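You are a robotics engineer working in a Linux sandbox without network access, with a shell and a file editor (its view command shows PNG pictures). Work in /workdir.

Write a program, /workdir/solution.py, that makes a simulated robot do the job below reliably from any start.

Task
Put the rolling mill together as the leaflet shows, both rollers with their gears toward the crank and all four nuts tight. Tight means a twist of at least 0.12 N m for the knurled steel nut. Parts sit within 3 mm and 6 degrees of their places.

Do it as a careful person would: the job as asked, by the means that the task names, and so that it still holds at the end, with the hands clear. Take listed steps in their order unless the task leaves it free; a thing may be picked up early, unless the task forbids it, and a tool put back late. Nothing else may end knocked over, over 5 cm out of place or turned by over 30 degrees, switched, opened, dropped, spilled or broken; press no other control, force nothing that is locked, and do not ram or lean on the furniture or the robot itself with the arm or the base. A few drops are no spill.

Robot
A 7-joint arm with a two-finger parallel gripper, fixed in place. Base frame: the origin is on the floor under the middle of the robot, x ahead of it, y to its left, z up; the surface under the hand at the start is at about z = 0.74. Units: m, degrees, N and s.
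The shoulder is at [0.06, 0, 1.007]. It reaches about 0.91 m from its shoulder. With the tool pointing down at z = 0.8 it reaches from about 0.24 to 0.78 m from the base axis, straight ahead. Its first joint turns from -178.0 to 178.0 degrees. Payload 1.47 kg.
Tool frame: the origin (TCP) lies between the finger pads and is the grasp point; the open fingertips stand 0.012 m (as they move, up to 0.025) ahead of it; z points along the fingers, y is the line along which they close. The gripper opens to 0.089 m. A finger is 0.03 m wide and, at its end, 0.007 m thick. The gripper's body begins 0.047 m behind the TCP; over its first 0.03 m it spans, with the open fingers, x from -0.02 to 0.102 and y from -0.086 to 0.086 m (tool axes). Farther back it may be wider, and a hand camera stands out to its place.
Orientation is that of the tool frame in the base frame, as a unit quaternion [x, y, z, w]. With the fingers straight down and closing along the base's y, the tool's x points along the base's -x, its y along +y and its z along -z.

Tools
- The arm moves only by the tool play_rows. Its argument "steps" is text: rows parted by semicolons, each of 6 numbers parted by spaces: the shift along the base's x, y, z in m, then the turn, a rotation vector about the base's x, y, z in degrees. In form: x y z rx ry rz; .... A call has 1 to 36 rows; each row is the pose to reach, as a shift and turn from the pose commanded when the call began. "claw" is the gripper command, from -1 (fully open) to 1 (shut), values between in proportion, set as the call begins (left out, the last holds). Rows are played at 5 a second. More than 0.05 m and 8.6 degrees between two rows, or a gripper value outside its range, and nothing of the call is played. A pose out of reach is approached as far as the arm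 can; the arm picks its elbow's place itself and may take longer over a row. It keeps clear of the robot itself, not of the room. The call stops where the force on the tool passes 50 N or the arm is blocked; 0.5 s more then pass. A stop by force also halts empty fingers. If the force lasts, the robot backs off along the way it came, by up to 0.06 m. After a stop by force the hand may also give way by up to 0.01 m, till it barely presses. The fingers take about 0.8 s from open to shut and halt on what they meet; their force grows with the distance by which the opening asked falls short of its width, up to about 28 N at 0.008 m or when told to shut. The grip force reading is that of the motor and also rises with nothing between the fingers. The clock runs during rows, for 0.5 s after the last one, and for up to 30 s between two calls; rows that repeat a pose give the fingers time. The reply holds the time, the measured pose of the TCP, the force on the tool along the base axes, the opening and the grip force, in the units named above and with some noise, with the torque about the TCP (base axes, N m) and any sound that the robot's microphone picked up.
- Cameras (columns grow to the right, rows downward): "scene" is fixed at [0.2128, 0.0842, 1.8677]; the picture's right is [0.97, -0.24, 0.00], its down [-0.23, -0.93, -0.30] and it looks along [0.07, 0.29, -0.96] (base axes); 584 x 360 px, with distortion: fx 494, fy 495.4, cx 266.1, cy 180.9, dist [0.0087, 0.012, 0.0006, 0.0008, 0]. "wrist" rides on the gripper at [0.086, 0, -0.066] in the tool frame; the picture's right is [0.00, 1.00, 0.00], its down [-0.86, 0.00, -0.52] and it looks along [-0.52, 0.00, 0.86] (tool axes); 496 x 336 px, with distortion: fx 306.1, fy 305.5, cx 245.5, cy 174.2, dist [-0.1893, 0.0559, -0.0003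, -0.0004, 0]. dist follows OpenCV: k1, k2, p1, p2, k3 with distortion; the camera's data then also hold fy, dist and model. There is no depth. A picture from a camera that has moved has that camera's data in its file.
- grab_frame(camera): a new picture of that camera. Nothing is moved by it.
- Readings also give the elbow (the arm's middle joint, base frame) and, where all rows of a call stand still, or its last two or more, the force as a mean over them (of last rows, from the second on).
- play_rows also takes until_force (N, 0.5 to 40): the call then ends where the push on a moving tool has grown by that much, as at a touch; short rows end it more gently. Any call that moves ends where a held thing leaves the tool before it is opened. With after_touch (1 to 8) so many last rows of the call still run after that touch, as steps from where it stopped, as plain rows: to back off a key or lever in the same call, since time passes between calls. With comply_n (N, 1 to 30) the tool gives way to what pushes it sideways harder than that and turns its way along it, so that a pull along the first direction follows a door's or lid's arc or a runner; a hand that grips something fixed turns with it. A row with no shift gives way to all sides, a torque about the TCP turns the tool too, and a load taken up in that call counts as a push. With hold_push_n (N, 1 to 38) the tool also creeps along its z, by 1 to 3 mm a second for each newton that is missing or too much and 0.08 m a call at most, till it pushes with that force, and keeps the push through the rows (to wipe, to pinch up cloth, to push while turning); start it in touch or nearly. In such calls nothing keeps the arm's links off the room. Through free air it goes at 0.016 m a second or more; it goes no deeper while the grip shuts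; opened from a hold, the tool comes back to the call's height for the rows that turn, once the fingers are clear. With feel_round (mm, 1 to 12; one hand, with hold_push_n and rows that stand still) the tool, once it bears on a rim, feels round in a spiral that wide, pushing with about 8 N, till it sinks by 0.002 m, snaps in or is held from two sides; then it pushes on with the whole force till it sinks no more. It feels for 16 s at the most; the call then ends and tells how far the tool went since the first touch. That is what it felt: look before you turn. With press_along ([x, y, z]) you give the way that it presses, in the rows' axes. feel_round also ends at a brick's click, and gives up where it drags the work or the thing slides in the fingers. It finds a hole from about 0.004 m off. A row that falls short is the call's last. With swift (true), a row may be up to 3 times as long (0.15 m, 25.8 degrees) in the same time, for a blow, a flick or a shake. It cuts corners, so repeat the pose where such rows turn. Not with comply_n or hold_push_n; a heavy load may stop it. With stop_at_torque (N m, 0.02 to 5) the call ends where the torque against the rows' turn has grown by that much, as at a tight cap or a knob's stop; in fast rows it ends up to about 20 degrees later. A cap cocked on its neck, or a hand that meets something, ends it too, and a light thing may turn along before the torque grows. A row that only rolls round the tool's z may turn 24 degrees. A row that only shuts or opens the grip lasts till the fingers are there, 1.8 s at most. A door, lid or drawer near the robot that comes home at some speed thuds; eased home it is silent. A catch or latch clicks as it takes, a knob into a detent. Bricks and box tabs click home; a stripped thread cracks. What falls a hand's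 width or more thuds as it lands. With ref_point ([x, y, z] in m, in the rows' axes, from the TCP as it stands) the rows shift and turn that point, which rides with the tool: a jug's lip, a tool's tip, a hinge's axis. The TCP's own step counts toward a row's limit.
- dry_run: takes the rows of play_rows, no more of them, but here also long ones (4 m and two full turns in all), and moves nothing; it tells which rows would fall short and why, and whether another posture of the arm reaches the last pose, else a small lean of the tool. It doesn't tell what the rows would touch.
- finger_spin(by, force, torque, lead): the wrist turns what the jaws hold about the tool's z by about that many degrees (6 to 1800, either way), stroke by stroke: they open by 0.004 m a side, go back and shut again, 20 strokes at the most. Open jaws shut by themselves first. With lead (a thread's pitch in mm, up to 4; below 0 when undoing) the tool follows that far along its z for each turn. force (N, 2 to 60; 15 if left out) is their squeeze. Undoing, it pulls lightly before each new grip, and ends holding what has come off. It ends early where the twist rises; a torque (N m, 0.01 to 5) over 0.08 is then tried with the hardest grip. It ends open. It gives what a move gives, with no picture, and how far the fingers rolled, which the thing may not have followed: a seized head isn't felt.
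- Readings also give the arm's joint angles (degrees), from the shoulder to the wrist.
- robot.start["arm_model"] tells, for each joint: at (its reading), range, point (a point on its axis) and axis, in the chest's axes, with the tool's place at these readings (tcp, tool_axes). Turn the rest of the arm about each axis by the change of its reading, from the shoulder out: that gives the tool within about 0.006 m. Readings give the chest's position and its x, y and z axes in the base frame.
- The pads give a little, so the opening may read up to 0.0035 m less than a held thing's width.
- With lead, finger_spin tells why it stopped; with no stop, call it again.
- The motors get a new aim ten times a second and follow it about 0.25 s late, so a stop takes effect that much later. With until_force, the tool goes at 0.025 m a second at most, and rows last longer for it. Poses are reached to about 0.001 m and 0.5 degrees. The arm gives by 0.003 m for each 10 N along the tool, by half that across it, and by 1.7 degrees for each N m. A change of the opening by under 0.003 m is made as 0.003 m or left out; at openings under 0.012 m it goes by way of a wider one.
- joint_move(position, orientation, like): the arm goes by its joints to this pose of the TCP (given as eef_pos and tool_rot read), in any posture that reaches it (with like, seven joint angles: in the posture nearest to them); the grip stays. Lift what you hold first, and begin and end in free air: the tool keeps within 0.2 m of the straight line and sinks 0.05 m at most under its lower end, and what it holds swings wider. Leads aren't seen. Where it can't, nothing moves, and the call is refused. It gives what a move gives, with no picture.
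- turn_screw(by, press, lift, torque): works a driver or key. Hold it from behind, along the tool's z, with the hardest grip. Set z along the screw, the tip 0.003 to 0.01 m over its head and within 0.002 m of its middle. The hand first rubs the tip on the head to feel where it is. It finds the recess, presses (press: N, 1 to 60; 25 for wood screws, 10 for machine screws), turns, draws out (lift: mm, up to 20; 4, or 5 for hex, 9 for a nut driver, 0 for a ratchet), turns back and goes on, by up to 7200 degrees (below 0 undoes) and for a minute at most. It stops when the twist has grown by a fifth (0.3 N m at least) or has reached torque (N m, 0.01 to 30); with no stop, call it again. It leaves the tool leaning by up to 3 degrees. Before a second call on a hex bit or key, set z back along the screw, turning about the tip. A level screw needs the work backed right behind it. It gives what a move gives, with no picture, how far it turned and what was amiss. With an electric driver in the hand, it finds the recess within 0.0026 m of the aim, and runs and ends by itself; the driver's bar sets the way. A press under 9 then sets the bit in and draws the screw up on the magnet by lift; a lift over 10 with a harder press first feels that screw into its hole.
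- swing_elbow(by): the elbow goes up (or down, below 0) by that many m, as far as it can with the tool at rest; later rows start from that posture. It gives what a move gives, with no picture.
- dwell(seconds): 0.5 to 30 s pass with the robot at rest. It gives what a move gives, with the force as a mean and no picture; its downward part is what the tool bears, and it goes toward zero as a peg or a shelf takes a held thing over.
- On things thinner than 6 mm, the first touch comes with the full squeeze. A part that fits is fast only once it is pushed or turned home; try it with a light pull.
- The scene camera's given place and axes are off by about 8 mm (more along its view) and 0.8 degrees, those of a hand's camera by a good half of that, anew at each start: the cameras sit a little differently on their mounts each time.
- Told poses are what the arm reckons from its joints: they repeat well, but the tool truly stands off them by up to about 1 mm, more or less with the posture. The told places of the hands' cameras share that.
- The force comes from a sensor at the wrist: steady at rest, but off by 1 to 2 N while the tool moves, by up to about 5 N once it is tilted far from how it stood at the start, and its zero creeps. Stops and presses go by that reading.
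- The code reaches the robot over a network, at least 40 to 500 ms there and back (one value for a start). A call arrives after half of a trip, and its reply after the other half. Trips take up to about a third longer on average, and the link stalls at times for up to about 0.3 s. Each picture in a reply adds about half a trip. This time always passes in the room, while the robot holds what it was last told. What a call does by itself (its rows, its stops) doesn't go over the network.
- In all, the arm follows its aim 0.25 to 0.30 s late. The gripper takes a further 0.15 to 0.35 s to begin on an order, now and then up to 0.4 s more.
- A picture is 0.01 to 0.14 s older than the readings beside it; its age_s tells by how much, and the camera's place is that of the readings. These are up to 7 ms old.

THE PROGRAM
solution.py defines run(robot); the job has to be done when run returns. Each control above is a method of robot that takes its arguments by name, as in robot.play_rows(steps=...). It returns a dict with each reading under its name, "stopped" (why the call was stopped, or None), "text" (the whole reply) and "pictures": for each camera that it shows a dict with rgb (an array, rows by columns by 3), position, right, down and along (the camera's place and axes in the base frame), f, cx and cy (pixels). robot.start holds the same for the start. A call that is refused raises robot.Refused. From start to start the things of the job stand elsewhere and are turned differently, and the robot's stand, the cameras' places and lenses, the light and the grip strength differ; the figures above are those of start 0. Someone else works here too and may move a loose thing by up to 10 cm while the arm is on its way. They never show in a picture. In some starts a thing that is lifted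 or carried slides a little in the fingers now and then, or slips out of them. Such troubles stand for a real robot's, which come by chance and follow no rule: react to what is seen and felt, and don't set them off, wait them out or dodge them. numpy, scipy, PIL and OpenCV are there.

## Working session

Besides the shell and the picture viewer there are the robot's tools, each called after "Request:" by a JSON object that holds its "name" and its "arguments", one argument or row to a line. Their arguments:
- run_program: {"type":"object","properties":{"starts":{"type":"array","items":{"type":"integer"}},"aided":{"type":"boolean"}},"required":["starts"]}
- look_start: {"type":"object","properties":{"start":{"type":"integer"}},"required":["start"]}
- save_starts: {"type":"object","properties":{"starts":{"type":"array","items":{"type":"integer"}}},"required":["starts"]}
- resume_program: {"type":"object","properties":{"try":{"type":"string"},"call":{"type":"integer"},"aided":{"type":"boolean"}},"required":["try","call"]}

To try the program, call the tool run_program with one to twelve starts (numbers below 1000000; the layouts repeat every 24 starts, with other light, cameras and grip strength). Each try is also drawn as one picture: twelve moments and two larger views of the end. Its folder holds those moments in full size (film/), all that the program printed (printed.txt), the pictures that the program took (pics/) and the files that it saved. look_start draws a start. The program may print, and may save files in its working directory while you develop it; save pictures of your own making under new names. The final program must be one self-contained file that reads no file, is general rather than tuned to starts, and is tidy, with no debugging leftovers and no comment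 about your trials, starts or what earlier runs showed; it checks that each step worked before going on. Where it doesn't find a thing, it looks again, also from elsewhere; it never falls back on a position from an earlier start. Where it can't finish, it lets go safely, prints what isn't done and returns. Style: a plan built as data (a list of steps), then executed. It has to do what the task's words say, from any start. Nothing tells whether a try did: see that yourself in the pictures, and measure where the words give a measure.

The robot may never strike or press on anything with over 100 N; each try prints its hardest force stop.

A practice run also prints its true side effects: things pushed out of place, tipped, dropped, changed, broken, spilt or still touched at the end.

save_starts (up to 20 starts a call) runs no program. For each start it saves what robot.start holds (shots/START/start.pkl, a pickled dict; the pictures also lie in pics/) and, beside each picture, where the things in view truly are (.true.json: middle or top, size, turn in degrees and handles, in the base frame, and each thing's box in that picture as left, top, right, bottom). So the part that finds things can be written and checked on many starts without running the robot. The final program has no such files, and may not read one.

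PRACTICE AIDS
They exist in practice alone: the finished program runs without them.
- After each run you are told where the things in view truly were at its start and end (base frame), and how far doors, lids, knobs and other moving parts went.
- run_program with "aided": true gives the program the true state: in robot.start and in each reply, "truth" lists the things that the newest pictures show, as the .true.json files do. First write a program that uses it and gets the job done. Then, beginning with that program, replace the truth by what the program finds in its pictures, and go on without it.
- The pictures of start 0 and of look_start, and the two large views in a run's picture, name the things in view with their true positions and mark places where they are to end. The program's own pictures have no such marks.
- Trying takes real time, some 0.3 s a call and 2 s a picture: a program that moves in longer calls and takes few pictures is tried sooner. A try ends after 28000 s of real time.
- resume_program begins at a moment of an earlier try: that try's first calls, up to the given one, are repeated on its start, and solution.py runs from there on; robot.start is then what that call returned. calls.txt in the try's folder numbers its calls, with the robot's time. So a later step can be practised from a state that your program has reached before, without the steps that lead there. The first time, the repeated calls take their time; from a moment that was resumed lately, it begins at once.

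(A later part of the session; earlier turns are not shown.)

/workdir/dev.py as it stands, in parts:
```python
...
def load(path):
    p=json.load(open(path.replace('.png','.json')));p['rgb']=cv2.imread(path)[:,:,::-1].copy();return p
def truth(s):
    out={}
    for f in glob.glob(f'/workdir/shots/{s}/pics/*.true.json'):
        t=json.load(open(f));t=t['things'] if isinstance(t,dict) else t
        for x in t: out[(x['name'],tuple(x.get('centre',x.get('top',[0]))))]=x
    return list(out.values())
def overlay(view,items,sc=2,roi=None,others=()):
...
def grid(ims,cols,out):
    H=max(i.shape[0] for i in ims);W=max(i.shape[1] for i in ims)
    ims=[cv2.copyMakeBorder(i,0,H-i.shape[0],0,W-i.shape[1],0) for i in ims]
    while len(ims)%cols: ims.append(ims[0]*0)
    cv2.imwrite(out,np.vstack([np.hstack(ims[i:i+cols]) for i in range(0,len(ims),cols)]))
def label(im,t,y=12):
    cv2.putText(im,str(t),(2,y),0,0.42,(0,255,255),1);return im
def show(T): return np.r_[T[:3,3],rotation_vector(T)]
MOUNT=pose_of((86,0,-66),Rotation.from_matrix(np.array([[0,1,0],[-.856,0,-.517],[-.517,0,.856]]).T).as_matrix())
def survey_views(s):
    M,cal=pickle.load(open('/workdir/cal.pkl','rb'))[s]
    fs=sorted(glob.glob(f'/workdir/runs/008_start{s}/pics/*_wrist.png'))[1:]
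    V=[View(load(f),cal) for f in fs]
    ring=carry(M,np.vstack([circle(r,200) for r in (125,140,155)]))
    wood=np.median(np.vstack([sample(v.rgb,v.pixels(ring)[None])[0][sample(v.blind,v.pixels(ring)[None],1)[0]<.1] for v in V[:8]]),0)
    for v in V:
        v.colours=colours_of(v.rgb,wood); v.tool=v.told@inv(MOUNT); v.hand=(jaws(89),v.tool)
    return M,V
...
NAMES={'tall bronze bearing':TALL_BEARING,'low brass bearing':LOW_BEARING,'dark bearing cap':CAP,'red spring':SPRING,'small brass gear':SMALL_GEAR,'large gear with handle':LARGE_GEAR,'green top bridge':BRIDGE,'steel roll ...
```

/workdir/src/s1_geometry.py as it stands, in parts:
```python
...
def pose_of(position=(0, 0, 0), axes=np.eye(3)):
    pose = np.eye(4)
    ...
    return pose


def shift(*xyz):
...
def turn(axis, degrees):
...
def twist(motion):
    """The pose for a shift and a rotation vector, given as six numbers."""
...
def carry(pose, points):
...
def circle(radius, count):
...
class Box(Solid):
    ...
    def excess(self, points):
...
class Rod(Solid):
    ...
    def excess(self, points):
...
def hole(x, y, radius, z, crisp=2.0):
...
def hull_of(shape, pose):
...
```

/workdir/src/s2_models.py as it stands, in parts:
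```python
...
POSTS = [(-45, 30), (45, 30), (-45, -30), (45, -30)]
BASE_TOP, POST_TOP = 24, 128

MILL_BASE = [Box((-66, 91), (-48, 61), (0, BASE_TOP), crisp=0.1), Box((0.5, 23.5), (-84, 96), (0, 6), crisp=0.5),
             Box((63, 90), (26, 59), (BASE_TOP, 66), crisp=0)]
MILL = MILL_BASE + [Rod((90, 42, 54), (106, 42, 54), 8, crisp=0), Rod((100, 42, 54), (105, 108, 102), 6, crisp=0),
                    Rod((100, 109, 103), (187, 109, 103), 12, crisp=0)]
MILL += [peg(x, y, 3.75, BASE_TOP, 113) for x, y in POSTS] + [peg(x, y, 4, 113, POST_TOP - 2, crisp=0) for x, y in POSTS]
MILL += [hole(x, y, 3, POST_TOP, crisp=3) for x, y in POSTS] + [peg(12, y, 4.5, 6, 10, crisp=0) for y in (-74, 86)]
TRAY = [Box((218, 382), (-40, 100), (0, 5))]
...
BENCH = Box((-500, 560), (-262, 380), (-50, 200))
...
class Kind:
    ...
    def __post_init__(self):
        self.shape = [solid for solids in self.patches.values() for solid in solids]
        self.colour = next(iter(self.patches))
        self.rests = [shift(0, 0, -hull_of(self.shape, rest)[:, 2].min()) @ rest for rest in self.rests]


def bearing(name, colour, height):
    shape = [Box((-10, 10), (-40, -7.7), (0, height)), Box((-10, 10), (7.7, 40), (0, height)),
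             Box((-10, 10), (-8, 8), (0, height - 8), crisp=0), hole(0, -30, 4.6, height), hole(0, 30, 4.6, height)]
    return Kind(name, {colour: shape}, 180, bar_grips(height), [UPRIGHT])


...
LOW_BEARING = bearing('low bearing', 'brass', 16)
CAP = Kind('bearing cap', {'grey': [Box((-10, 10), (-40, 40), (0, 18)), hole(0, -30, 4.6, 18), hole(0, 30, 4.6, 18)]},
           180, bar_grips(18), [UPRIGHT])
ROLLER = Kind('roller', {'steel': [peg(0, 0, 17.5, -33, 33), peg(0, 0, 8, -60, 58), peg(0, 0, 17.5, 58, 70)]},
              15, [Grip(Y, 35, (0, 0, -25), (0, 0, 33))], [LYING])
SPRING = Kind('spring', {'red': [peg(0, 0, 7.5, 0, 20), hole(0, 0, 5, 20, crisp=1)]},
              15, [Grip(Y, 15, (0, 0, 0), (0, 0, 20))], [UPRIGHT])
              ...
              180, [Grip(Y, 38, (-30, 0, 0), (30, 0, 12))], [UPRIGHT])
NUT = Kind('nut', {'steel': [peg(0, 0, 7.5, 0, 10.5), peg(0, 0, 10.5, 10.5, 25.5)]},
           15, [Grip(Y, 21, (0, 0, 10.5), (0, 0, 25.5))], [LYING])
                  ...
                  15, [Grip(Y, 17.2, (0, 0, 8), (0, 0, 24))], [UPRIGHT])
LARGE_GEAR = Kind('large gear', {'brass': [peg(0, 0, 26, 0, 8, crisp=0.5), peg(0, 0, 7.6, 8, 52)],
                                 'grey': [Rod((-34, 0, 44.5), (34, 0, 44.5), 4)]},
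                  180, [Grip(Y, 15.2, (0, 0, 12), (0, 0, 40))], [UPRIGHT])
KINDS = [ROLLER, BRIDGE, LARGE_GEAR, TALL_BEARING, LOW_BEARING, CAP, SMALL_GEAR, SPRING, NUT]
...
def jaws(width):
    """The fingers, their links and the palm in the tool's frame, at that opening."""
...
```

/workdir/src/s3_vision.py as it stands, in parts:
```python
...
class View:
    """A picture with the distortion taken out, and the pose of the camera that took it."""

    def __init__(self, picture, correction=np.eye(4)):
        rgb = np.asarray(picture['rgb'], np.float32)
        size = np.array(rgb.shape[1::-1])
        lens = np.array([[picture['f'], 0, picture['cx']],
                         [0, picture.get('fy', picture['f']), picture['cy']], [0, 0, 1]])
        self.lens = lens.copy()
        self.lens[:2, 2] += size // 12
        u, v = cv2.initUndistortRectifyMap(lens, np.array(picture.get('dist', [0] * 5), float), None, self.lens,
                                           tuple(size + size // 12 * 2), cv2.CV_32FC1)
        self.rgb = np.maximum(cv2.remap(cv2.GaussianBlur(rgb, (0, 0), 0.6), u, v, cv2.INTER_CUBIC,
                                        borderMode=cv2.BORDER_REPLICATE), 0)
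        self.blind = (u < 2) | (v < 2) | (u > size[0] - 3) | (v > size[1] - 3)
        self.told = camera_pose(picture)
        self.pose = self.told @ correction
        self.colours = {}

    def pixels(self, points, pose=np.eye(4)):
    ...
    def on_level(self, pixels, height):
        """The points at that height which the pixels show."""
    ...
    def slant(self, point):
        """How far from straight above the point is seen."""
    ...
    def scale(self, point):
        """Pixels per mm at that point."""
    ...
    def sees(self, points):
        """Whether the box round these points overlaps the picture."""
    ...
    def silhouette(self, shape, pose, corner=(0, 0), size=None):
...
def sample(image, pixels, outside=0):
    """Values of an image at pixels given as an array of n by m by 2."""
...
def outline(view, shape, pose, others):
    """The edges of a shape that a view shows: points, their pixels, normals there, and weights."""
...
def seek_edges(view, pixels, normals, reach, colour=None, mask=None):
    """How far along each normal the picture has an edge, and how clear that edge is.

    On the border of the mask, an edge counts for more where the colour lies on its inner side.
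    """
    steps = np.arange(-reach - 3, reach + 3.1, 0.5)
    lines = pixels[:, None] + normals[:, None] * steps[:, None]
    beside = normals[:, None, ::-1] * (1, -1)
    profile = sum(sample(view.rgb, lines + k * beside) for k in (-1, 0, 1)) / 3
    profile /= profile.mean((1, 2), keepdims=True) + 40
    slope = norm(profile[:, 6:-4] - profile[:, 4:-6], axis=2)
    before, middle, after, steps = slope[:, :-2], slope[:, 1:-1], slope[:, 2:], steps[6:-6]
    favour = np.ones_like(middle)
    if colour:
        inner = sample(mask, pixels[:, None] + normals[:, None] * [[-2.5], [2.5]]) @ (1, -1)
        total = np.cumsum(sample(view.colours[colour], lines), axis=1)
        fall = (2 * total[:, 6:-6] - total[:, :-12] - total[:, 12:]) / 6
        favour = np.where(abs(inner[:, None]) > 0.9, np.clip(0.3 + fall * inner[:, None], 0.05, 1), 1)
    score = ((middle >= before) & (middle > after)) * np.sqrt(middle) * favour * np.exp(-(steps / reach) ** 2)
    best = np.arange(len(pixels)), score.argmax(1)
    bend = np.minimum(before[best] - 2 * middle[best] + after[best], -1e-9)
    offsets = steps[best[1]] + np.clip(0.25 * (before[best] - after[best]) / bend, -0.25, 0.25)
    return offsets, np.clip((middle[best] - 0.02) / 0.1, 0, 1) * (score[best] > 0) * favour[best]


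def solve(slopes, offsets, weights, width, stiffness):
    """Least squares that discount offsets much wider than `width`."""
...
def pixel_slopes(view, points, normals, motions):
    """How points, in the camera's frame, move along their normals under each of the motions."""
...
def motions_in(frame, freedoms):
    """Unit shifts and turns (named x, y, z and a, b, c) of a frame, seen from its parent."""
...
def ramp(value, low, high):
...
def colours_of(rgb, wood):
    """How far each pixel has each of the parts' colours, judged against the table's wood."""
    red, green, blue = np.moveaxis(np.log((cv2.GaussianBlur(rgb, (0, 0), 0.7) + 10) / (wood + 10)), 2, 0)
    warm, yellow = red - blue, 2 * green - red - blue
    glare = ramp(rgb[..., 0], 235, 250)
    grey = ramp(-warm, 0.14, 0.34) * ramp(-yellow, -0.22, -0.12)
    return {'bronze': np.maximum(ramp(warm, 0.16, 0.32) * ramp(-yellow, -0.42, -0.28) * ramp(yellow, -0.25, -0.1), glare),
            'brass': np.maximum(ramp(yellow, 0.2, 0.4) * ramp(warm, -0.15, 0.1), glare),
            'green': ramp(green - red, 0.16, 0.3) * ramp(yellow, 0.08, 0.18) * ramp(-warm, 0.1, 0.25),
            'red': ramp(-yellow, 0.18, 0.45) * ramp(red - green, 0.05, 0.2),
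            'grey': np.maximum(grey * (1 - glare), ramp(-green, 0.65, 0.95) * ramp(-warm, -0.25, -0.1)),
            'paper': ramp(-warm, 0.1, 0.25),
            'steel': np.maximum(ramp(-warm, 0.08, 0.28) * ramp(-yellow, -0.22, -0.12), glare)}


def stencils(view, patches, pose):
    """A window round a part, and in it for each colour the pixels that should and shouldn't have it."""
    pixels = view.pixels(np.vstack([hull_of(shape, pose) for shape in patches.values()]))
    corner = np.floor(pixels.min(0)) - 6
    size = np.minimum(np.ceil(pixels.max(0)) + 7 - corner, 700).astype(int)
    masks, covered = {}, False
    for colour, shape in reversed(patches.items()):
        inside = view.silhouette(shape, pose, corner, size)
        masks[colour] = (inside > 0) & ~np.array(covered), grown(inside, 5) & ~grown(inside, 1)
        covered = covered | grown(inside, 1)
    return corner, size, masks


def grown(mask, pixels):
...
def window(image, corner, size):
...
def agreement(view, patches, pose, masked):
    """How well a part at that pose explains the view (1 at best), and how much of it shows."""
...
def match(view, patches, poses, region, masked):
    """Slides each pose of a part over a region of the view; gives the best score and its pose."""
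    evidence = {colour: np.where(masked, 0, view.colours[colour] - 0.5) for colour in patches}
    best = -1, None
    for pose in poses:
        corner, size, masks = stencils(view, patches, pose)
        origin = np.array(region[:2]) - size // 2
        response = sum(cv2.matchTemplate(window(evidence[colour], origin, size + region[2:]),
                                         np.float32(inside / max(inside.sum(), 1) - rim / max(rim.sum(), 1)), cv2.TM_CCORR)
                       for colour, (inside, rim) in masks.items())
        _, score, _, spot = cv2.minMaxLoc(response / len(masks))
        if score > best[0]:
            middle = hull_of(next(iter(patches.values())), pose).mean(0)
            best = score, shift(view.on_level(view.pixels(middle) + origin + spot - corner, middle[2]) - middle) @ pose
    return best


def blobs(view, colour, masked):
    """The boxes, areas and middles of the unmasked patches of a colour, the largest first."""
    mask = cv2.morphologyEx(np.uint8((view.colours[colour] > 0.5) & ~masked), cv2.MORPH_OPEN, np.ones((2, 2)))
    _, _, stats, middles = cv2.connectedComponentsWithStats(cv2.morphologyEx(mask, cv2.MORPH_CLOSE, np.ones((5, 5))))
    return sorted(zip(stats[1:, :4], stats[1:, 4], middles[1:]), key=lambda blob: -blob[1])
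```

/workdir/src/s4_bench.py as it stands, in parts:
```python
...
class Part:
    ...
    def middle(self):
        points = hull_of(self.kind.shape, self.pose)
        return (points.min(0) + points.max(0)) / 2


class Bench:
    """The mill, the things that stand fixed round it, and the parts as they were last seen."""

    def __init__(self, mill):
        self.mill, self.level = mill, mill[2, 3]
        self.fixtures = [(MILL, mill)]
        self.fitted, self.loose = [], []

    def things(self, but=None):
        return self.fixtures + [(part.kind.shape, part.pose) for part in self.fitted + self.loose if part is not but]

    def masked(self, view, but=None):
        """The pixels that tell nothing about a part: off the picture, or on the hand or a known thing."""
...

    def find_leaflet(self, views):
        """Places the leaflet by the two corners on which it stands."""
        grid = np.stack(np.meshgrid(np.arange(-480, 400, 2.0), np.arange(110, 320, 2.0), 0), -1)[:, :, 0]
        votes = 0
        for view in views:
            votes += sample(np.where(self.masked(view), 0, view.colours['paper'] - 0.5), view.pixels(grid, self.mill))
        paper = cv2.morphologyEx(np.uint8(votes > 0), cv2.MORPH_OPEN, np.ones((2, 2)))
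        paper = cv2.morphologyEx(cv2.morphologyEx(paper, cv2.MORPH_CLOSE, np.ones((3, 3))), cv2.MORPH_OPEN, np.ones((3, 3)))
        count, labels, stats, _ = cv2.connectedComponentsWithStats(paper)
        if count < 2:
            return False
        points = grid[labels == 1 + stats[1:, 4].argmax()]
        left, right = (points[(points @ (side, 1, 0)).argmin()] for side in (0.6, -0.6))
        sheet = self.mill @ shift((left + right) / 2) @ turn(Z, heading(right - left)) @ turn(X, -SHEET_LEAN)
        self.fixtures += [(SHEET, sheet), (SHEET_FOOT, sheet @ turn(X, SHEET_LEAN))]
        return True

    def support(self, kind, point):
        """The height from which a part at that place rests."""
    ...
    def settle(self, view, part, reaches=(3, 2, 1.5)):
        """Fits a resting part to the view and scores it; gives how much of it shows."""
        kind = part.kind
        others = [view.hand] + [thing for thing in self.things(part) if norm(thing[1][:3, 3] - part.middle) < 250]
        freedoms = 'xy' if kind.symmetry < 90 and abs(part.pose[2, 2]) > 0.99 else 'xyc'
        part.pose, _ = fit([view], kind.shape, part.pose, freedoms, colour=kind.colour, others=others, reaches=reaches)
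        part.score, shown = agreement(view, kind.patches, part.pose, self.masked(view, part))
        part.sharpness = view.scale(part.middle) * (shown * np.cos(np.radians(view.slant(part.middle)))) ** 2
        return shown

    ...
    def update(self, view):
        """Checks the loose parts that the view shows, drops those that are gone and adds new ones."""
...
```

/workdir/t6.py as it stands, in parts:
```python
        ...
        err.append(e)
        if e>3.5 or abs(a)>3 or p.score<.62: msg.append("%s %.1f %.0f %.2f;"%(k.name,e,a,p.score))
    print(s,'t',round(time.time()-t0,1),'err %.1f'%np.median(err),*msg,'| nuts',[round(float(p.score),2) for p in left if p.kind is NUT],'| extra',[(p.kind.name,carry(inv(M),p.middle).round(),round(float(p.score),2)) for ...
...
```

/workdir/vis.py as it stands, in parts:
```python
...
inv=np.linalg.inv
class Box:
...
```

```bash
cd /workdir
python3 - <<'E'
import pickle
st=pickle.load(open('/workdir/shots/3/start.pkl','rb'))
print(st.keys()); print(st['arm_model']); print({k:v for k,v in st.items() if 'chest' in k})
E
grep -n "solve\|^def \|^class " src/s3_vision.py | head -40
```

```text
dict_keys(['stopped', 'text', 'clock', 'eef_pos', 'tool_rot', 'wrist_force', 'ft_torque', 'width', 'grip_force', 'joint angles', 'elbow', 'chest position', 'chest axes', 'pictures', 'arm_model'])
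{'at': [-35.31, -27.42, 15.02, 114.06, 6.87, 92.66, 158.4], 'range': [[-175.0, 175.0], [-116.0, 118.0], [-175.0, 175.0], [-3.0, 181.0], [-175.0, 175.0], [-95.0, 178.0], [-175.0, 175.0]], 'point': [[0.06, 0.0, 0.0], [0.06, 0.0, 0.0], [-0.0501, 0.078, 0.2601], [-0.0055, 0.0631, 0.2834], [0.3129, -0.0531, 0.3754], [0.3129, -0.0531, 0.3754], [0.3833, -0.0809, 0.2783]], 'axis': [[0.0, 0.0, 1.0], [0.578, 0.8161, 0.0], [-0.3758, 0.2661, 0.8877], [0.3705, 0.9212, -0.1193], [0.9288, -0.3678, 0.0442], [0.3682, 0.9298, 0.0002], [-0.0019, 0.0009, -1.0]], 'slides': [False, False, False, False, False, False, False], 'tcp': [0.3831, -0.0808, 0.1285], 'tool_axes': [[-1.0, 0.0001, 0.0019], [0.0001, 1.0, 0.0009], [-0.0019, 0.0009, -1.0]]}
{'chest position': [-0.0002, -0.0, 1.007], 'chest axes': [[1.0, -0.0002, 0.0], [0.0002, 1.0, 0.0], [0.0, 0.0, 1.0]]}
5:def camera_pose(picture):
10:class View:
60:def sample(image, pixels, outside=0):
65:def outline(view, shape, pose, others):
82:def seek_edges(view, pixels, normals, reach, colour=None, mask=None):
107:def solve(slopes, offsets, weights, width, stiffness):
112:        change = np.linalg.solve(slopes.T @ (slopes * trust[:, None]) + stiffness * np.eye(len(change)),
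117:def pixel_slopes(view, points, normals, motions):
128:def motions_in(frame, freedoms):
138:def fit(views, shape, pose, freedoms, axes=np.eye(4), colour=None, others=(), reaches=(4, 3, 2, 1.5),
163:        change = solve(slopes, offsets, weights * clear, reach / 3, 0.05)
172:def ramp(value, low, high):
176:def colours_of(rgb, wood):
191:def stencils(view, patches, pose):
204:def grown(mask, pixels):
208:def window(image, corner, size):
212:def agreement(view, patches, pose, masked):
224:def match(view, patches, poses, region, masked):
241:def blobs(view, colour, masked):
```

```bash
cd /workdir && ls src && python3 - <<'E'
s=open('src/s3_vision.py').read()
i=s.index('def pixel_slopes(');j=s.index('def ramp(')
s=s[:i]+'''def motions_in(frame, freedoms):
    """Unit shifts and turns (named x, y, z and a, b, c) of a frame, as its parent sees them."""
    motions = []
    for letter in freedoms:
        index = 'xyzabc'.index(letter)
        axis = frame[:3, index % 3]
        motions.append(np.r_[axis, 0, 0, 0] if index < 3 else np.r_[np.cross(frame[:3, 3], np.radians(axis)), axis])
    return np.array(motions)


def edge_equations(view, shape, pose, motions, reach, colour, others):
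    """For each edge point: its response to the motions, its offset, its weight and how clear it is."""
    points, pixels, normals, weights = outline(view, shape, pose, others)
    if len(points) < 8:
        return None
    points = carry(inv(view.pose) @ pose, points)
    slopes = []
    for motion in motions:
        moved = (motion[:3] + np.cross(np.radians(motion[3:]), points)) @ view.lens.T
        slopes.append(((moved[:, :2] - pixels * moved[:, 2:]) * normals).sum(1) / points[:, 2])
    mask = view.silhouette(shape, pose) if colour else None
    offsets, clear = seek_edges(view, pixels, normals, reach, colour, mask)
    return np.array(slopes).T, offsets, weights, clear


def fit(view, shape, pose, freedoms, reaches, axes=np.eye(4), colour=None, others=(), stiffness=0.05):
    """Moves a shape, with the given freedoms along `axes`, till its edges lie on those in the view.

    Returns its pose and the share of its edges that were found.
    """
    share = 0
    for reach in reaches:
        pivot = pose_of(hull_of(shape, pose).mean(0), axes[:3, :3])
        rows = edge_equations(view, shape, pose, motions_in(inv(view.pose) @ pivot, freedoms), reach, colour, others)
        if rows is None:
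            return pose, 0
        slopes, offsets, weights, clear = rows
        change = solve(slopes, offsets, weights * clear, reach / 3, stiffness)
        share = np.average((abs(offsets - slopes @ change) < 0.8) & (clear > 0.15), weights=weights)
        pose = pivot @ twist(change @ motions_in(np.eye(4), freedoms)) @ inv(pivot) @ pose
    return pose, share


def calibrate(views, things, reaches, colour=None):
    """Fits, all at once, the camera's place on its mount, the table's height and the things on it.

    Moves the views' cameras; returns the things' poses and the share of edges that were found.
    """
    shapes, poses = map(list, zip(*things))
    for reach in reaches:
        blocks = []
        for view, (k, shape) in itertools.product(views, enumerate(shapes)):
            if view.sees(hull_of(shape, poses[k])):
                motions = np.vstack([motions_in(inv(view.pose) @ shift(poses[k][:3, 3]), 'xycz'), -np.eye(6)])
                rows = edge_equations(view, shape, poses[k], motions, reach, colour, [view.hand, (shapes[0], poses[0])])
                if rows:
                    slopes = np.zeros((len(rows[0]), 3 * len(shapes) + 7))
                    slopes[:, 3 * k:3 * k + 3], slopes[:, -7:] = rows[0][:, :3], rows[0][:, 3:]
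                    blocks.append((slopes, *rows[1:]))
        slopes, offsets, weights, clear = (np.concatenate(column) for column in zip(*blocks))
        change = solve(slopes, offsets, weights * clear, reach / 3, 0.02)
        for k, (x, y, yaw) in enumerate(change[:-7].reshape(-1, 3)):
            place = poses[k][:3, 3]
            poses[k] = shift(place + (x, y, change[-7])) @ turn(Z, yaw) @ shift(-place) @ poses[k]
        for view in views:
            view.pose = view.pose @ twist(change[-6:])
    return poses, np.average((abs(offsets - slopes @ change) < 0.8) & (clear > 0.15), weights=weights)


'''+s[j:]
s=s.replace('''def colours_of(rgb, wood):''','''def wood_colour(rgb):
    """The usual colour of the table: the median of a picture's warm pixels."""
    red, green, blue = np.moveaxis(rgb, 2, 0)
    warm = (red > 1.08 * green) & (green > 1.08 * blue) & (red < 1.7 * green) & (green < 1.7 * blue)
    return np.median(rgb[warm], axis=0) if warm.mean() > 0.02 else np.array([110.0, 87.0, 66.0])


def colours_of(rgb, wood):''')
s=s.replace("    glare = ramp(rgb[..., 0], 235, 250)\n","    glare = ramp(rgb[..., 0], 210, 230) * ramp(green, 0.45, 0.65)\n")
s=s.replace('''        masks[colour] = (inside > 0) & ~np.array(covered), grown(inside, 5) & ~grown(inside, 1)
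''','''        if colour:
            masks[colour] = (inside > 0) & ~np.array(covered), grown(inside, 5) & ~grown(inside, 1)
''')
s=s.replace("for colour in patches}\n    best","for colour in patches if colour}\n    best")
s=s.replace('''    def __init__(self, picture, correction=np.eye(4)):''','''    def __init__(self, picture, correction=np.eye(4), wood=None):''')
s=s.replace("        self.colours = {}\n","        self.colours = colours_of(self.rgb, wood_colour(self.rgb) if wood is None else wood)\n        self.hand = [], np.eye(4)\n")
open('src/s3_vision.py','w').write(s)

s=open('src/s2_models.py').read()
s=s.replace("BASE_TOP, POST_TOP = 24, 128","BASE_TOP, POST_TOP = 24, 130")
s=s.replace("Box((0.5, 23.5), (-84, 96), (0, 6), crisp=0.5)","Box((0.5, 23.5), (-83.5, 96), (0, 7.7), crisp=0.3)")
s=s.replace("Box((-66, 91), (-48, 61), (0, BASE_TOP), crisp=0.1)","Box((-65.7, 91), (-47.8, 61), (0, BASE_TOP), crisp=0.05)")
s=s.replace("MILL += [peg(x, y, 3.75, BASE_TOP, 113) for x, y in POSTS] + [peg(x, y, 4, 113, POST_TOP - 2, crisp=0) for x, y in POSTS]",
"MILL += [peg(x, y, 3.8, BASE_TOP + 1, 115) for x, y in POSTS] + [peg(x, y, 4, 115, POST_TOP - 2, crisp=0) for x, y in POSTS]")
s=s.replace("[hole(x, y, 3, POST_TOP, crisp=3) for x, y in POSTS] + [peg(12, y, 4.5, 6, 10, crisp=0)","[hole(x, y, 3.1, POST_TOP - 0.3) for x, y in POSTS] + [peg(12, y, 4.5, 8, 10, crisp=0)")
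s=s.replace("""Box((-10, 10), (-40, -7.7), (0, height)), Box((-10, 10), (7.7, 40), (0, height)),
             Box((-10, 10), (-8, 8), (0, height - 8), crisp=0), hole(0, -30, 4.6, height), hole(0, 30, 4.6, height)]""",
"""Box((-10, 10), (-40, -8.2), (0, height)), Box((-10, 10), (8.2, 40), (0, height)),
             Box((-10, 10), (-9, 9), (0, height - 8), crisp=0), hole(0, -30, 4.3, height), hole(0, 30, 4.3, height)]""")
s=s.replace("hole(0, -30, 4.6, 18), hole(0, 30, 4.6, 18)","hole(0, -30, 4.3, 18), hole(0, 30, 4.3, 18)")
s=s.replace("{'steel': [peg(0, 0, 17.5, -33, 33), peg(0, 0, 8, -60, 58), peg(0, 0, 17.5, 58, 70)]}",
"{'steel': [peg(0, 0, 17.5, -33, 33, crisp=0.2), peg(0, 0, 7.8, -60, 58)],\n                         'grey': [peg(0, 0, 17.8, 58, 70)]}")
s=s.replace("[peg(0, 0, 7.5, 0, 20), hole(0, 0, 5, 20, crisp=1)]","[peg(0, 0, 7.25, 0.7, 19.3), hole(0, 0, 4.85, 19.3, crisp=1), hole(0, 0, 5, 0, crisp=0)]")
s=s.replace("""{'brass': [peg(0, 0, 26, 0, 8, crisp=0.5), peg(0, 0, 7.6, 8, 52)],
                                 'grey': [Rod((-34, 0, 44.5), (34, 0, 44.5), 4)]}""","""{'brass': [peg(0, 0, 26.8, 0, 8, crisp=0.5)], None: [peg(0, 0, 7.6, 8, 51.5)],
                                 'grey': [Rod((-33.5, 0, 44.5), (33.5, 0, 44.5), 4.2)]}""")
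s=s.replace("peg(0, 0, 7.5, 0, 10.5), peg(0, 0, 10.5, 10.5, 25.5)","peg(0, 0, 7.5, 0, 10.8), peg(0, 0, 10.6, 10.8, 25.5)")
open('src/s2_models.py','w').write(s)

s=open('src/s4_bench.py').read()
s=s.replace("fit([view], kind.shape, part.pose, freedoms, colour=kind.colour, others=others, reaches=reaches)","fit(view, kind.shape, part.pose, freedoms, reaches, colour=kind.colour, others=others)")
open('src/s4_bench.py','w').write(s)
E
cat > t11.py <<'E'
from dev import *
C=pickle.load(open('cal2.pkl','rb'))
for s in range(12):
    t0=time.time()
    fs=sorted(glob.glob(f'runs/008_start{s}/pics/*_wrist.png'))[1:]
    P=[load(f) for f in fs];M0,c0=C[s]
    # the first overhead picture
    v=min((View(p) for p in P[8:]),key=lambda v:norm(v.pose[:2,3]-carry(M0,np.array([0,-130,0.]))[:2]))
    wood=wood_colour(v.rgb)
    V=[View(p,wood=wood) for p in P]
    for x in V+[v]: x.hand=(jaws(89),x.told@inv(MOUNT))
    v=V[2]
    masked=v.blind|grown(v.silhouette(*v.hand),12)
    region,area,mid=blobs(v,'green',masked)[0];spot=v.on_level(mid,760)
    sc,M=match(v,{'green':MILL_BASE},[shift(spot[:2],740)@turn(Z,a) for a in range(0,360,6)],region,masked)
    M,sh=fit(v,MILL,M,'xyc',(8,5,3),colour='green')
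    e0=show(inv(M0)@M)
    (M,),sh=calibrate(V[:8],[(MILL_BASE,M)],(30,20,12,8),'green')
    e1=show(inv(M0)@M)
    (M,),sh=calibrate(V[:8],[(MILL,M)],(6,4,3,2,1.5))
    cal=inv(V[0].told)@V[0].pose
    print(s,wood.round(),'sc %.2f'%sc,e0[[0,1,5]],e1[[0,1,2,5]],'dM',show(inv(M0)@M)[[0,1,2,5]],'dcal',show(inv(c0)@cal),'%.2f %.1fs'%(sh,time.time()-t0))
E
python3 t11.py; python3 t6.py | sed 's/np.float64//g'
```

```text
s1_geometry.py
s2_models.py
s3_vision.py
s4_bench.py
0 [166. 121.  90.] sc 0.84 [-1.48 -4.73  3.52] [-0.08  0.02  0.49  0.16] dM [-0.02  0.05  0.34  0.01] dcal [-0.22 -0.25 -0.21 -0.05  0.05  0.01] 0.87 1.7s
1 [171. 137. 110.] sc 0.79 [-1.48  1.61  0.05] [-0.24 -0.    0.46 -0.22] dM [-0.05  0.1   0.21 -0.29] dcal [ 0.17 -0.36 -0.11 -0.06 -0.06  0.28] 0.92 1.8s
2 [126. 101.  81.] sc 0.71 [-0.49  2.88 -0.24] [-0.07  0.03  0.45 -0.11] dM [ 0.09  0.06  0.06 -0.24] dcal [ 0.16 -0.19  0.27 -0.04 -0.05  0.23] 0.93 1.6s
3 [119.  92.  73.] sc 0.92 [-0.77  3.74 -0.3 ] [-0.33  0.07  0.03  0.14] dM [-0.02  0.06 -0.45  0.11] dcal [-0.45 -0.47  0.03 -0.09  0.09 -0.11] 0.87 1.4s
4 [117.  93.  75.] sc 0.92 [-1.1  -0.97  0.13] [-0.13  0.01  0.19 -0.14] dM [ 0.01  0.05 -0.19  0.05] dcal [-0.59 -0.3   0.06 -0.05  0.12 -0.06] 0.90 1.4s
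5 [141. 107.  79.] sc 0.82 [ 2.36 -2.93  0.08] [-0.33  0.    0.17  0.22] dM [ 0.06  0.03 -0.15 -0.05] dcal [-0.02 -0.5   0.53 -0.07 -0.    0.06] 0.90 1.5s
6 [117.  89.  72.] sc 0.68 [ 1.88  4.3  -0.2 ] [-0.22  0.02  0.85  0.4 ] dM [-0.07  0.12  0.37  0.22] dcal [-0.76 -0.07 -0.15 -0.03  0.16 -0.16] 0.89 1.5s
7 [122.  89.  64.] sc 0.79 [ 0.72 -0.24 -0.57] [-0.22  0.13  0.93 -0.08] dM [-0.11 -0.01  0.42 -0.03] dcal [-0.29 -0.47  0.32 -0.08  0.06  0.09] 0.91 1.5s
8 [132. 103.  77.] sc 0.85 [ 1.05 -3.17  0.49] [-0.02 -0.04  0.25  0.14] dM [ 0.08  0.02 -0.3   0.25] dcal [-0.64 -0.29 -0.1  -0.03  0.15 -0.25] 0.90 1.5s
9 [123.  95.  69.] sc 0.77 [2.93 4.77 0.35] [ 0.02 -0.06  0.32  0.2 ] dM [ 0.04 -0.04  0.11  0.15] dcal [-0.75  0.04  0.36  0.06  0.16 -0.11] 0.90 1.6s
10 [117.  93.  74.] sc 0.84 [-5.58  2.93 -0.35] [0.31 0.14 0.7  0.59] dM [ 0.22 -0.2  -0.64  0.41] dcal [-1.07  0.28  0.95  0.07  0.21 -0.44] 0.79 1.5s
11 [132.  98.  70.] sc 0.94 [-3.34  2.39  0.36] [-0.07  0.08  0.71  0.16] dM [0.03 0.03 0.15 0.13] dcal [-0.48 -0.04  0.08 -0.01  0.11 -0.11] 0.86 1.6s
0 t 5.0 err 0.9 roller 5.5 0 0.53; roller 7.8 0 0.68; | nuts [0.82, 0.83, 0.62, 0.88, 0.79] | extra []
1 t 6.6 err 0.7 roller 6.0 0 0.67; roller 6.4 0 0.62; bridge 0.2 -0 0.55; | nuts [0.91, 0.61, 0.79, 0.82] | extra []
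2 t 5.5 err 0.7 roller 6.6 0 0.62; roller 7.2 0 0.62; | nuts [0.89, 0.77, 0.89, 0.9] | extra []
3 t 5.3 err 2.0 low bearing 1.8 0 0.54; roller 3.8 0 0.56; | nuts [0.85, 0.85, 0.91, 0.89] | extra []
4 t 5.7 err 0.7 bearing cap 7.4 1 0.63; roller 0.9 0 0.60; | nuts [0.71, 0.85, 0.53, 0.86, 0.7] | extra []
5 t 6.0 err 0.8 ('MISS', 'roller', array([305.,  -7.,  26.])) roller 5.7 0 0.67; bridge 0.5 -0 0.62; | nuts [0.89, 0.85, 0.88, 0.54, 0.66, 0.76] | extra []
6 t 5.3 err 1.1 roller 1.4 0 0.61; | nuts [0.84, 0.62, 0.78, 0.8, 0.85] | extra []
7 t 4.9 err 1.4 roller 7.1 0 0.63; roller 8.4 0 0.66; | nuts [0.83, 0.84, 0.9, 0.86] | extra []
8 t 6.4 err 1.4 ('MISS', 'low bearing', array([-120.,  -40.,    9.])) roller 3.4 0 0.52; | nuts [0.87, 0.9, 0.9, 0.91] | extra [('small gear', array([-144.,  -43.,   12.]), 0.55), ('small gear', array([-98., -34.,  12.]), 0.55)]
9 t 4.6 err 1.2 roller 6.4 0 0.66; roller 6.3 0 0.66; | nuts [0.87, 0.69, 0.51, 0.85, 0.83, 0.52] | extra []
10 t 6.1 err 1.1 roller 7.1 0 0.65; roller 5.0 0 0.70; | nuts [0.9, 0.51, 0.81, 0.88, 0.79] | extra []
11 t 5.2 err 1.9 | nuts [0.86, 0.81, 0.51, 0.89, 0.91] | extra []
```

```bash
cd /workdir && cat > t12.py <<'E'
from dev import *
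ims=[]
orig=Bench.settle
def settle(self,view,part,reaches=(3,2,1.5)):
    T0=part.pose.copy();r=orig(self,view,part,reaches);LOG.append((view,part.kind,T0,part.pose.copy(),part.score,r,part.sharpness));return r
Bench.settle=settle
for s,kind,at in [(2,ROLLER,(305,-7)),(4,CAP,None),(8,None,(-120,-40))]:
    LOG=[];M,V=survey_views(s);b=Bench(M);b.find_leaflet(V[8:])
    for v in V[8:]+V[:8]: b.update(v)
    if at is None:
        tr=[np.array(t['centre'])*1000 for t in truth(s) if NAMES[t['name']] is kind]
        at=carry(inv(M),max(tr,key=lambda c:min(norm(p.middle-c) for p in b.loose if p.kind is kind)))[:2]
    n=0
    for v,k,T0,T,sc,sh,sp in LOG:
        m=carry(inv(M),Part(k,T).middle)
        if norm(m[:2]-at)<30 and n<6:
            n+=1;im=overlay(v,[(k.shape,T)],1.7,(*v.pixels(Part(k,T).middle),150,110));c=cv2.resize(cv2.getRectSubPix(np.uint8(255*v.colours[k.colour]),(150,110),tuple(v.pixels(Part(k,T).middle))),im.shape[1::-1])
            im=np.vstack([im,cv2.cvtColor(c,cv2.COLOR_GRAY2BGR)]);label(im,'%s %.2f sh%.2f %.2f'%(k.name,sc,sh,sp));ims.append(label(im,(m[:2]-at).round(1),26))
    while len(ims)%6: ims.append(ims[0]*0)
grid(ims,6,'v/a.png')
E
python3 t12.py
```

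```text
(no output)
```

View /workdir/v/a.png

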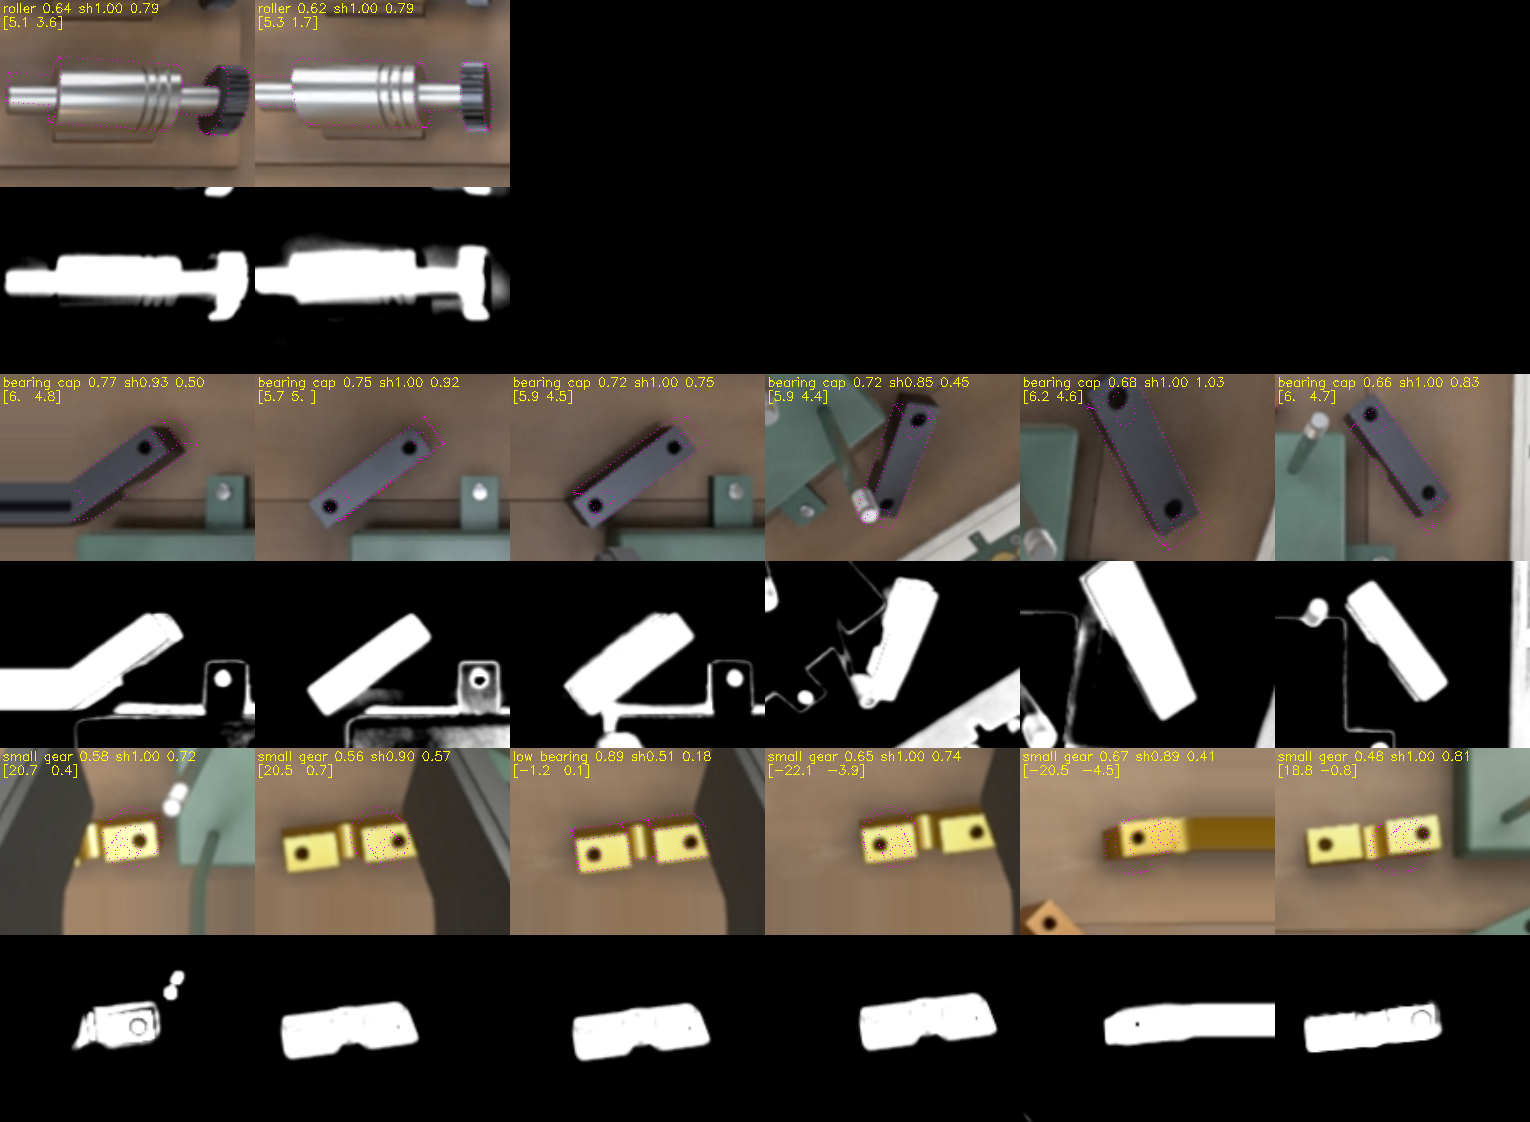

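```bash
cd /workdir && python3 - <<'E'
s=open('src/s3_vision.py').read()
s=s.replace("np.clip(0.3 + fall * inner[:, None], 0.05, 1)","np.clip(0.15 + fall * inner[:, None], 0.05, 1)")
s=s.replace("ramp(yellow, -0.25, -0.1), glare)","ramp(yellow, -0.25, -0.1), 0.8 * glare)").replace("ramp(warm, -0.15, 0.1), glare)","ramp(warm, -0.15, 0.1), 0.8 * glare)")
s=s.replace('''def match(view, patches, poses, region, masked):
    """Slides each pose of a part over a region of the view; gives the best score and its pose."""''','''def match(view, patches, poses, play, masked):
    """Slides each pose of a part over the view, by `play` pixels each way; gives the best score and pose."""''')
s=s.replace("        origin = np.array(region[:2]) - size // 2\n","")
s=s.replace("window(evidence[colour], origin, size + region[2:])","window(evidence[colour], corner - play, size + 2 * play)")
s=s.replace("view.pixels(middle) + origin + spot - corner,","view.pixels(middle) + spot - play,")
s=s.replace('''    """The boxes, areas and middles of the unmasked patches of a colour, the largest first."""''','''    """The half sizes, areas and middles of the unmasked patches of a colour, the largest first."""''')
s=s.replace('''    _, _, stats, middles = cv2.connectedComponentsWithStats(cv2.morphologyEx(mask, cv2.MORPH_CLOSE, np.ones((5, 5))))
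    return sorted(zip(stats[1:, :4], stats[1:, 4], middles[1:]), key=lambda blob: -blob[1])''','''    stats = cv2.connectedComponentsWithStats(cv2.morphologyEx(mask, cv2.MORPH_CLOSE, np.ones((5, 5))))[2][1:]
    return [(row[2:4] // 2, row[4], row[:2] + row[2:4] / 2) for row in stats[np.argsort(-stats[:, 4])]]''')
open('src/s3_vision.py','w').write(s)

s=open('src/s2_models.py').read()
s=s.replace("""        self.rests = [""","""        points = hull_of(self.shape, np.eye(4))
        self.middle = (points.min(0) + points.max(0)) / 2
        self.rests = [""")
open('src/s2_models.py','w').write(s)

s=open('src/s4_bench.py').read()
s=s.replace("""        points = hull_of(self.kind.shape, self.pose)
        return (points.min(0) + points.max(0)) / 2
""","""        return carry(self.pose, self.kind.middle)

    @property
    def thing(self):
        return self.kind.shape, self.pose

    def turned(self, degrees):
        return shift(self.middle) @ turn(Z, degrees) @ shift(-self.middle) @ self.pose

    @property
    def period(self):
        \"\"\"The turn about the vertical after which the part looks the same.\"\"\"
        return self.kind.symmetry if abs(self.pose[2, 2]) > 0.99 else 360
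""")
i=s.index("    def things(");j=s.index("    def find_leaflet")
s=s[:i]+'''    def things(self, but=None):
        return self.fixtures + [part.thing for part in self.fitted + self.loose if part is not but]

'''+s[j:]
s=s.replace("np.where(self.masked(view), 0,","np.where(covered(view, self.fixtures), 0,")
s=s.replace('''class Bench:''','''def covered(view, things):
    """The pixels that lie off the picture, on the hand or on one of the things."""
    mask = view.blind | grown(view.silhouette(*view.hand), 4)
    for shape, pose in things:
        if view.sees(hull_of(shape, pose)):
            mask = mask | grown(view.silhouette(shape, pose), 2)
    return mask


class Bench:''')
i=s.index("    def settle(")
s=s[:i]+'''    def settle(self, view, part, masked, play=8):
        """The resting part as the view shows it, near the pose that it has."""
        kind = part.kind
        turns = [0] if part.period < 90 else [0, -3, 3, -6, 6]
        _, pose = match(view, kind.patches, [part.turned(a) for a in turns], play, masked)
        near = [thing for thing in self.things(part) if norm(thing[1][:3, 3] - part.middle) < 250]
        pose, share = fit(view, kind.shape, pose, 'xy' if part.period < 90 else 'xyc', (4, 3, 2, 1.5),
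                          colour=kind.colour, others=[view.hand] + near)
        score, shown = agreement(view, kind.patches, pose, masked)
        sharpness = view.scale(part.middle) * (shown * np.cos(np.radians(view.slant(part.middle)))) ** 2
        return Part(kind, pose, score * min(1, shown / 0.8) * min(1, 0.5 + share), sharpness)

    def sight(self, view, kind, blob, masked):
        """The part of that kind which best explains a patch of its colour, or None."""
        play, area, middle = blob
        spot = view.on_level(middle, self.level + 10)
        if view.slant(spot) > 42:
            return None
        poses = []
        for rest in kind.rests:
            part = Part(kind, shift(spot[:2] - carry(rest, kind.middle)[:2], self.support(kind, spot)) @ rest)
            if 0.3 < area / max(view.silhouette(kind.patches[kind.colour], part.pose).sum(), 1) < 8:
                poses += [part.turned(yaw) for yaw in range(0, part.period - 5, 12)]
        score, pose = match(view, kind.patches, poses, play, masked)
        return self.settle(view, Part(kind, pose), masked) if score > 0.35 else None

    def update(self, view):
        """Finds the loose parts afresh wherever the view shows the table."""
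        floor = view.on_level(np.dstack(np.indices(view.blind.shape)[::-1]), self.level)
        masked = BENCH.excess(carry(inv(self.mill @ BENCH.frame), floor)).max(2) > 0
        masked |= covered(view, self.fixtures + [part.thing for part in self.fitted])
        doubted = [part for part in self.loose if view.sees(hull_of(*part.thing)) and view.slant(part.middle) < 40
                   and agreement(view, part.kind.patches, part.pose, masked)[1] > 0.8]
        self.loose = [part for part in self.loose if part not in doubted]
        for _ in range(2):
            rest = masked | covered(view, [part.thing for part in self.loose])
            found = [self.sight(view, kind, blob, rest) for kind in KINDS for blob in blobs(view, kind.colour, rest)]
            found = [part for part in found if part and part.score > LIKELY]
            self.admit(view, sorted(found, key=lambda part: (0.35 - part.score) * view.silhouette(*part.thing).sum()))
        for old in doubted:
            same = [part for part in self.loose if part.kind is old.kind and norm(part.middle - old.middle) < 6]
            if same and old.sharpness * old.score > same[0].sharpness * same[0].score:
                self.loose[self.loose.index(same[0])] = old
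            elif not same and agreement(view, old.kind.patches, old.pose, masked)[0] > 0.3 and old.score > 0.7:
                self.admit(view, [old])

    def admit(self, view, parts):
        """Adds those of the parts, in their order, that don't lie where another one does."""
        for part in parts:
            inside = view.silhouette(*part.thing) > 0
            taken = sum(view.silhouette(*other.thing) for other in self.loose if norm(other.middle - part.middle) < 100)
            if (inside * taken > 0).sum() < 0.3 * inside.sum():
                self.loose.append(part)


LIKELY = 0.5
'''
open('src/s4_bench.py','w').write(s)
s=open('dev.py').read()
s=s.replace("""    V=[View(load(f),cal) for f in fs]
    ring=carry(M,np.vstack([circle(r,200) for r in (125,140,155)]))
    wood=np.median(np.vstack([sample(v.rgb,v.pixels(ring)[None])[0][sample(v.blind,v.pixels(ring)[None],1)[0]<.1] for v in V[:8]]),0)
""","""    wood=wood_colour(View(load(fs[2])).rgb)
    V=[View(load(f),cal,wood) for f in fs]
""").replace("v.colours=colours_of(v.rgb,wood); ","")
open('dev.py','w').write(s)
E
sed -i 's/if e>3.5 or abs(a)>3 or p.score<.62/if e>3 or abs(a)>3 or p.score<.6/' t6.py; python3 t6.py | sed 's/np.float64//g'
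```

```text
0 t 9.2 err 0.8 ('MISS', 'roller', array([305.,  -7.,  26.])) | nuts [0.82, 0.83, 0.89, 0.78] | extra []
1 t 9.7 err 0.6 | nuts [0.92, 0.77, 0.89, 0.88] | extra []
2 t 8.1 err 0.7 roller 3.6 0 0.61; | nuts [0.91, 0.88, 0.75, 0.92] | extra []
3 t 9.3 err 1.9 ('MISS', 'roller', array([306.,  -6.,  26.])) | nuts [0.9, 0.79, 0.88, 0.91] | extra [('bearing cap', array([293., -13.,   9.]), 0.54)]
4 t 10.5 err 0.7 | nuts [0.87, 0.74, 0.87, 0.7] | extra []
5 t 10.5 err 0.8 | nuts [0.88, 0.88, 0.85, 0.79] | extra []
6 t 9.2 err 1.2 | nuts [0.87, 0.89, 0.85, 0.89] | extra []
7 t 7.4 err 1.1 | nuts [0.85, 0.82, 0.89, 0.87] | extra []
8 t 10.8 err 1.4 ('MISS', 'roller', array([306.,  -7.,  26.])) roller 3.2 0 0.74; | nuts [0.9, 0.89, 0.89, 0.91] | extra []
9 t 7.9 err 0.9 | nuts [0.87, 0.86, 0.86, 0.71] | extra []
10 t 10.1 err 1.1 | nuts [0.9, 0.81, 0.87, 0.81] | extra []
11 t 8.1 err 1.9 | nuts [0.88, 0.89, 0.92, 0.91] | extra []
```

```bash
cd /workdir && cat > t12.py <<'E'
from dev import *
ims=[]
for s in (0,3,8):
    M,V=survey_views(s);b=Bench(M)
    T=M@shift(300,-7,25.3)@LYING;P=Part(ROLLER,T)
    for v in V[8:]:
        masked=covered(v,b.fixtures)
        a,sh=agreement(v,ROLLER.patches,T,masked)
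        if sh>.85 and v.sees(hull_of(*P.thing)):
            q=b.settle(v,P,masked)
            im=overlay(v,[q.thing],1.2,(*v.pixels(P.middle),200,140));c=cv2.resize(cv2.getRectSubPix(np.uint8(255*np.dstack([v.colours['steel'],v.colours['grey'],v.colours['steel']])),(200,140),tuple(v.pixels(P.middle))),im.shape[1::-1])
            ims.append(label(np.vstack([im,c]),'%d a%.2f sc%.2f %s'%(s,a,q.score,(q.middle-P.middle).round(1)[:2])))
grid(ims,6,'v/a.png')
E
python3 t12.py
```

```text
(no output)
```

View /workdir/v/a.png

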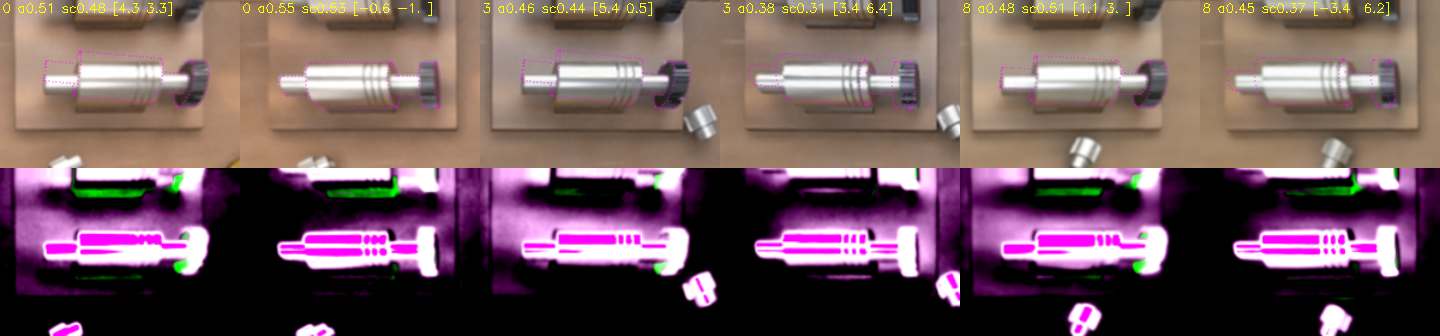

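```bash
cd /workdir && python3 - <<'E'
s=open('src/s3_vision.py').read()
i=s.index("    grey = ramp(-warm");j=s.index("    return {'bronze'")
s=s[:i]+'''    woody = np.float32((warm > -0.28) & (warm < 0.15))
    sheen = cv2.blur(np.float32(warm) * woody, (45, 45)) / (cv2.blur(woody, (45, 45)) + 0.05)
    grey = ramp(sheen - warm, 0.09, 0.27) * ramp(-yellow, -0.22, -0.12)
'''+s[j:]
s=s.replace("'steel': np.maximum(ramp(-warm, 0.08, 0.28) * ramp(-yellow, -0.22, -0.12), glare)","'steel': np.maximum(grey, glare)")
open('src/s3_vision.py','w').write(s)
E
python3 t12.py; python3 t6.py | sed 's/np.float64//g'
```

```text
0 t 7.2 err 0.8 | nuts [0.84, 0.81, 0.88, 0.78] | extra []
1 t 9.3 err 0.5 | nuts [0.88, 0.77, 0.91, 0.85] | extra []
2 t 6.6 err 0.7 | nuts [0.9, 0.83, 0.7, 0.92] | extra []
3 t 8.7 err 2.0 roller 3.0 0 0.60; | nuts [0.86, 0.82, 0.9, 0.88] | extra []
4 t 10.7 err 0.6 | nuts [0.85, 0.78, 0.85, 0.74] | extra []
5 t 9.2 err 0.8 | nuts [0.89, 0.86, 0.88, 0.79] | extra []
6 t 8.2 err 1.1 | nuts [0.82, 0.87, 0.83, 0.87] | extra []
7 t 7.9 err 1.1 | nuts [0.84, 0.86, 0.89, 0.84] | extra []
8 t 9.2 err 1.5 roller 4.0 0 0.63; roller 3.1 0 0.75; | nuts [0.88, 0.87, 0.91, 0.9] | extra []
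9 t 7.9 err 0.9 | nuts [0.88, 0.86, 0.82, 0.84] | extra []
10 t 8.8 err 1.1 roller 3.5 0 0.65; | nuts [0.87, 0.8, 0.86, 0.83] | extra []
11 t 8.9 err 1.8 | nuts [0.86, 0.88, 0.89, 0.89] | extra []
```

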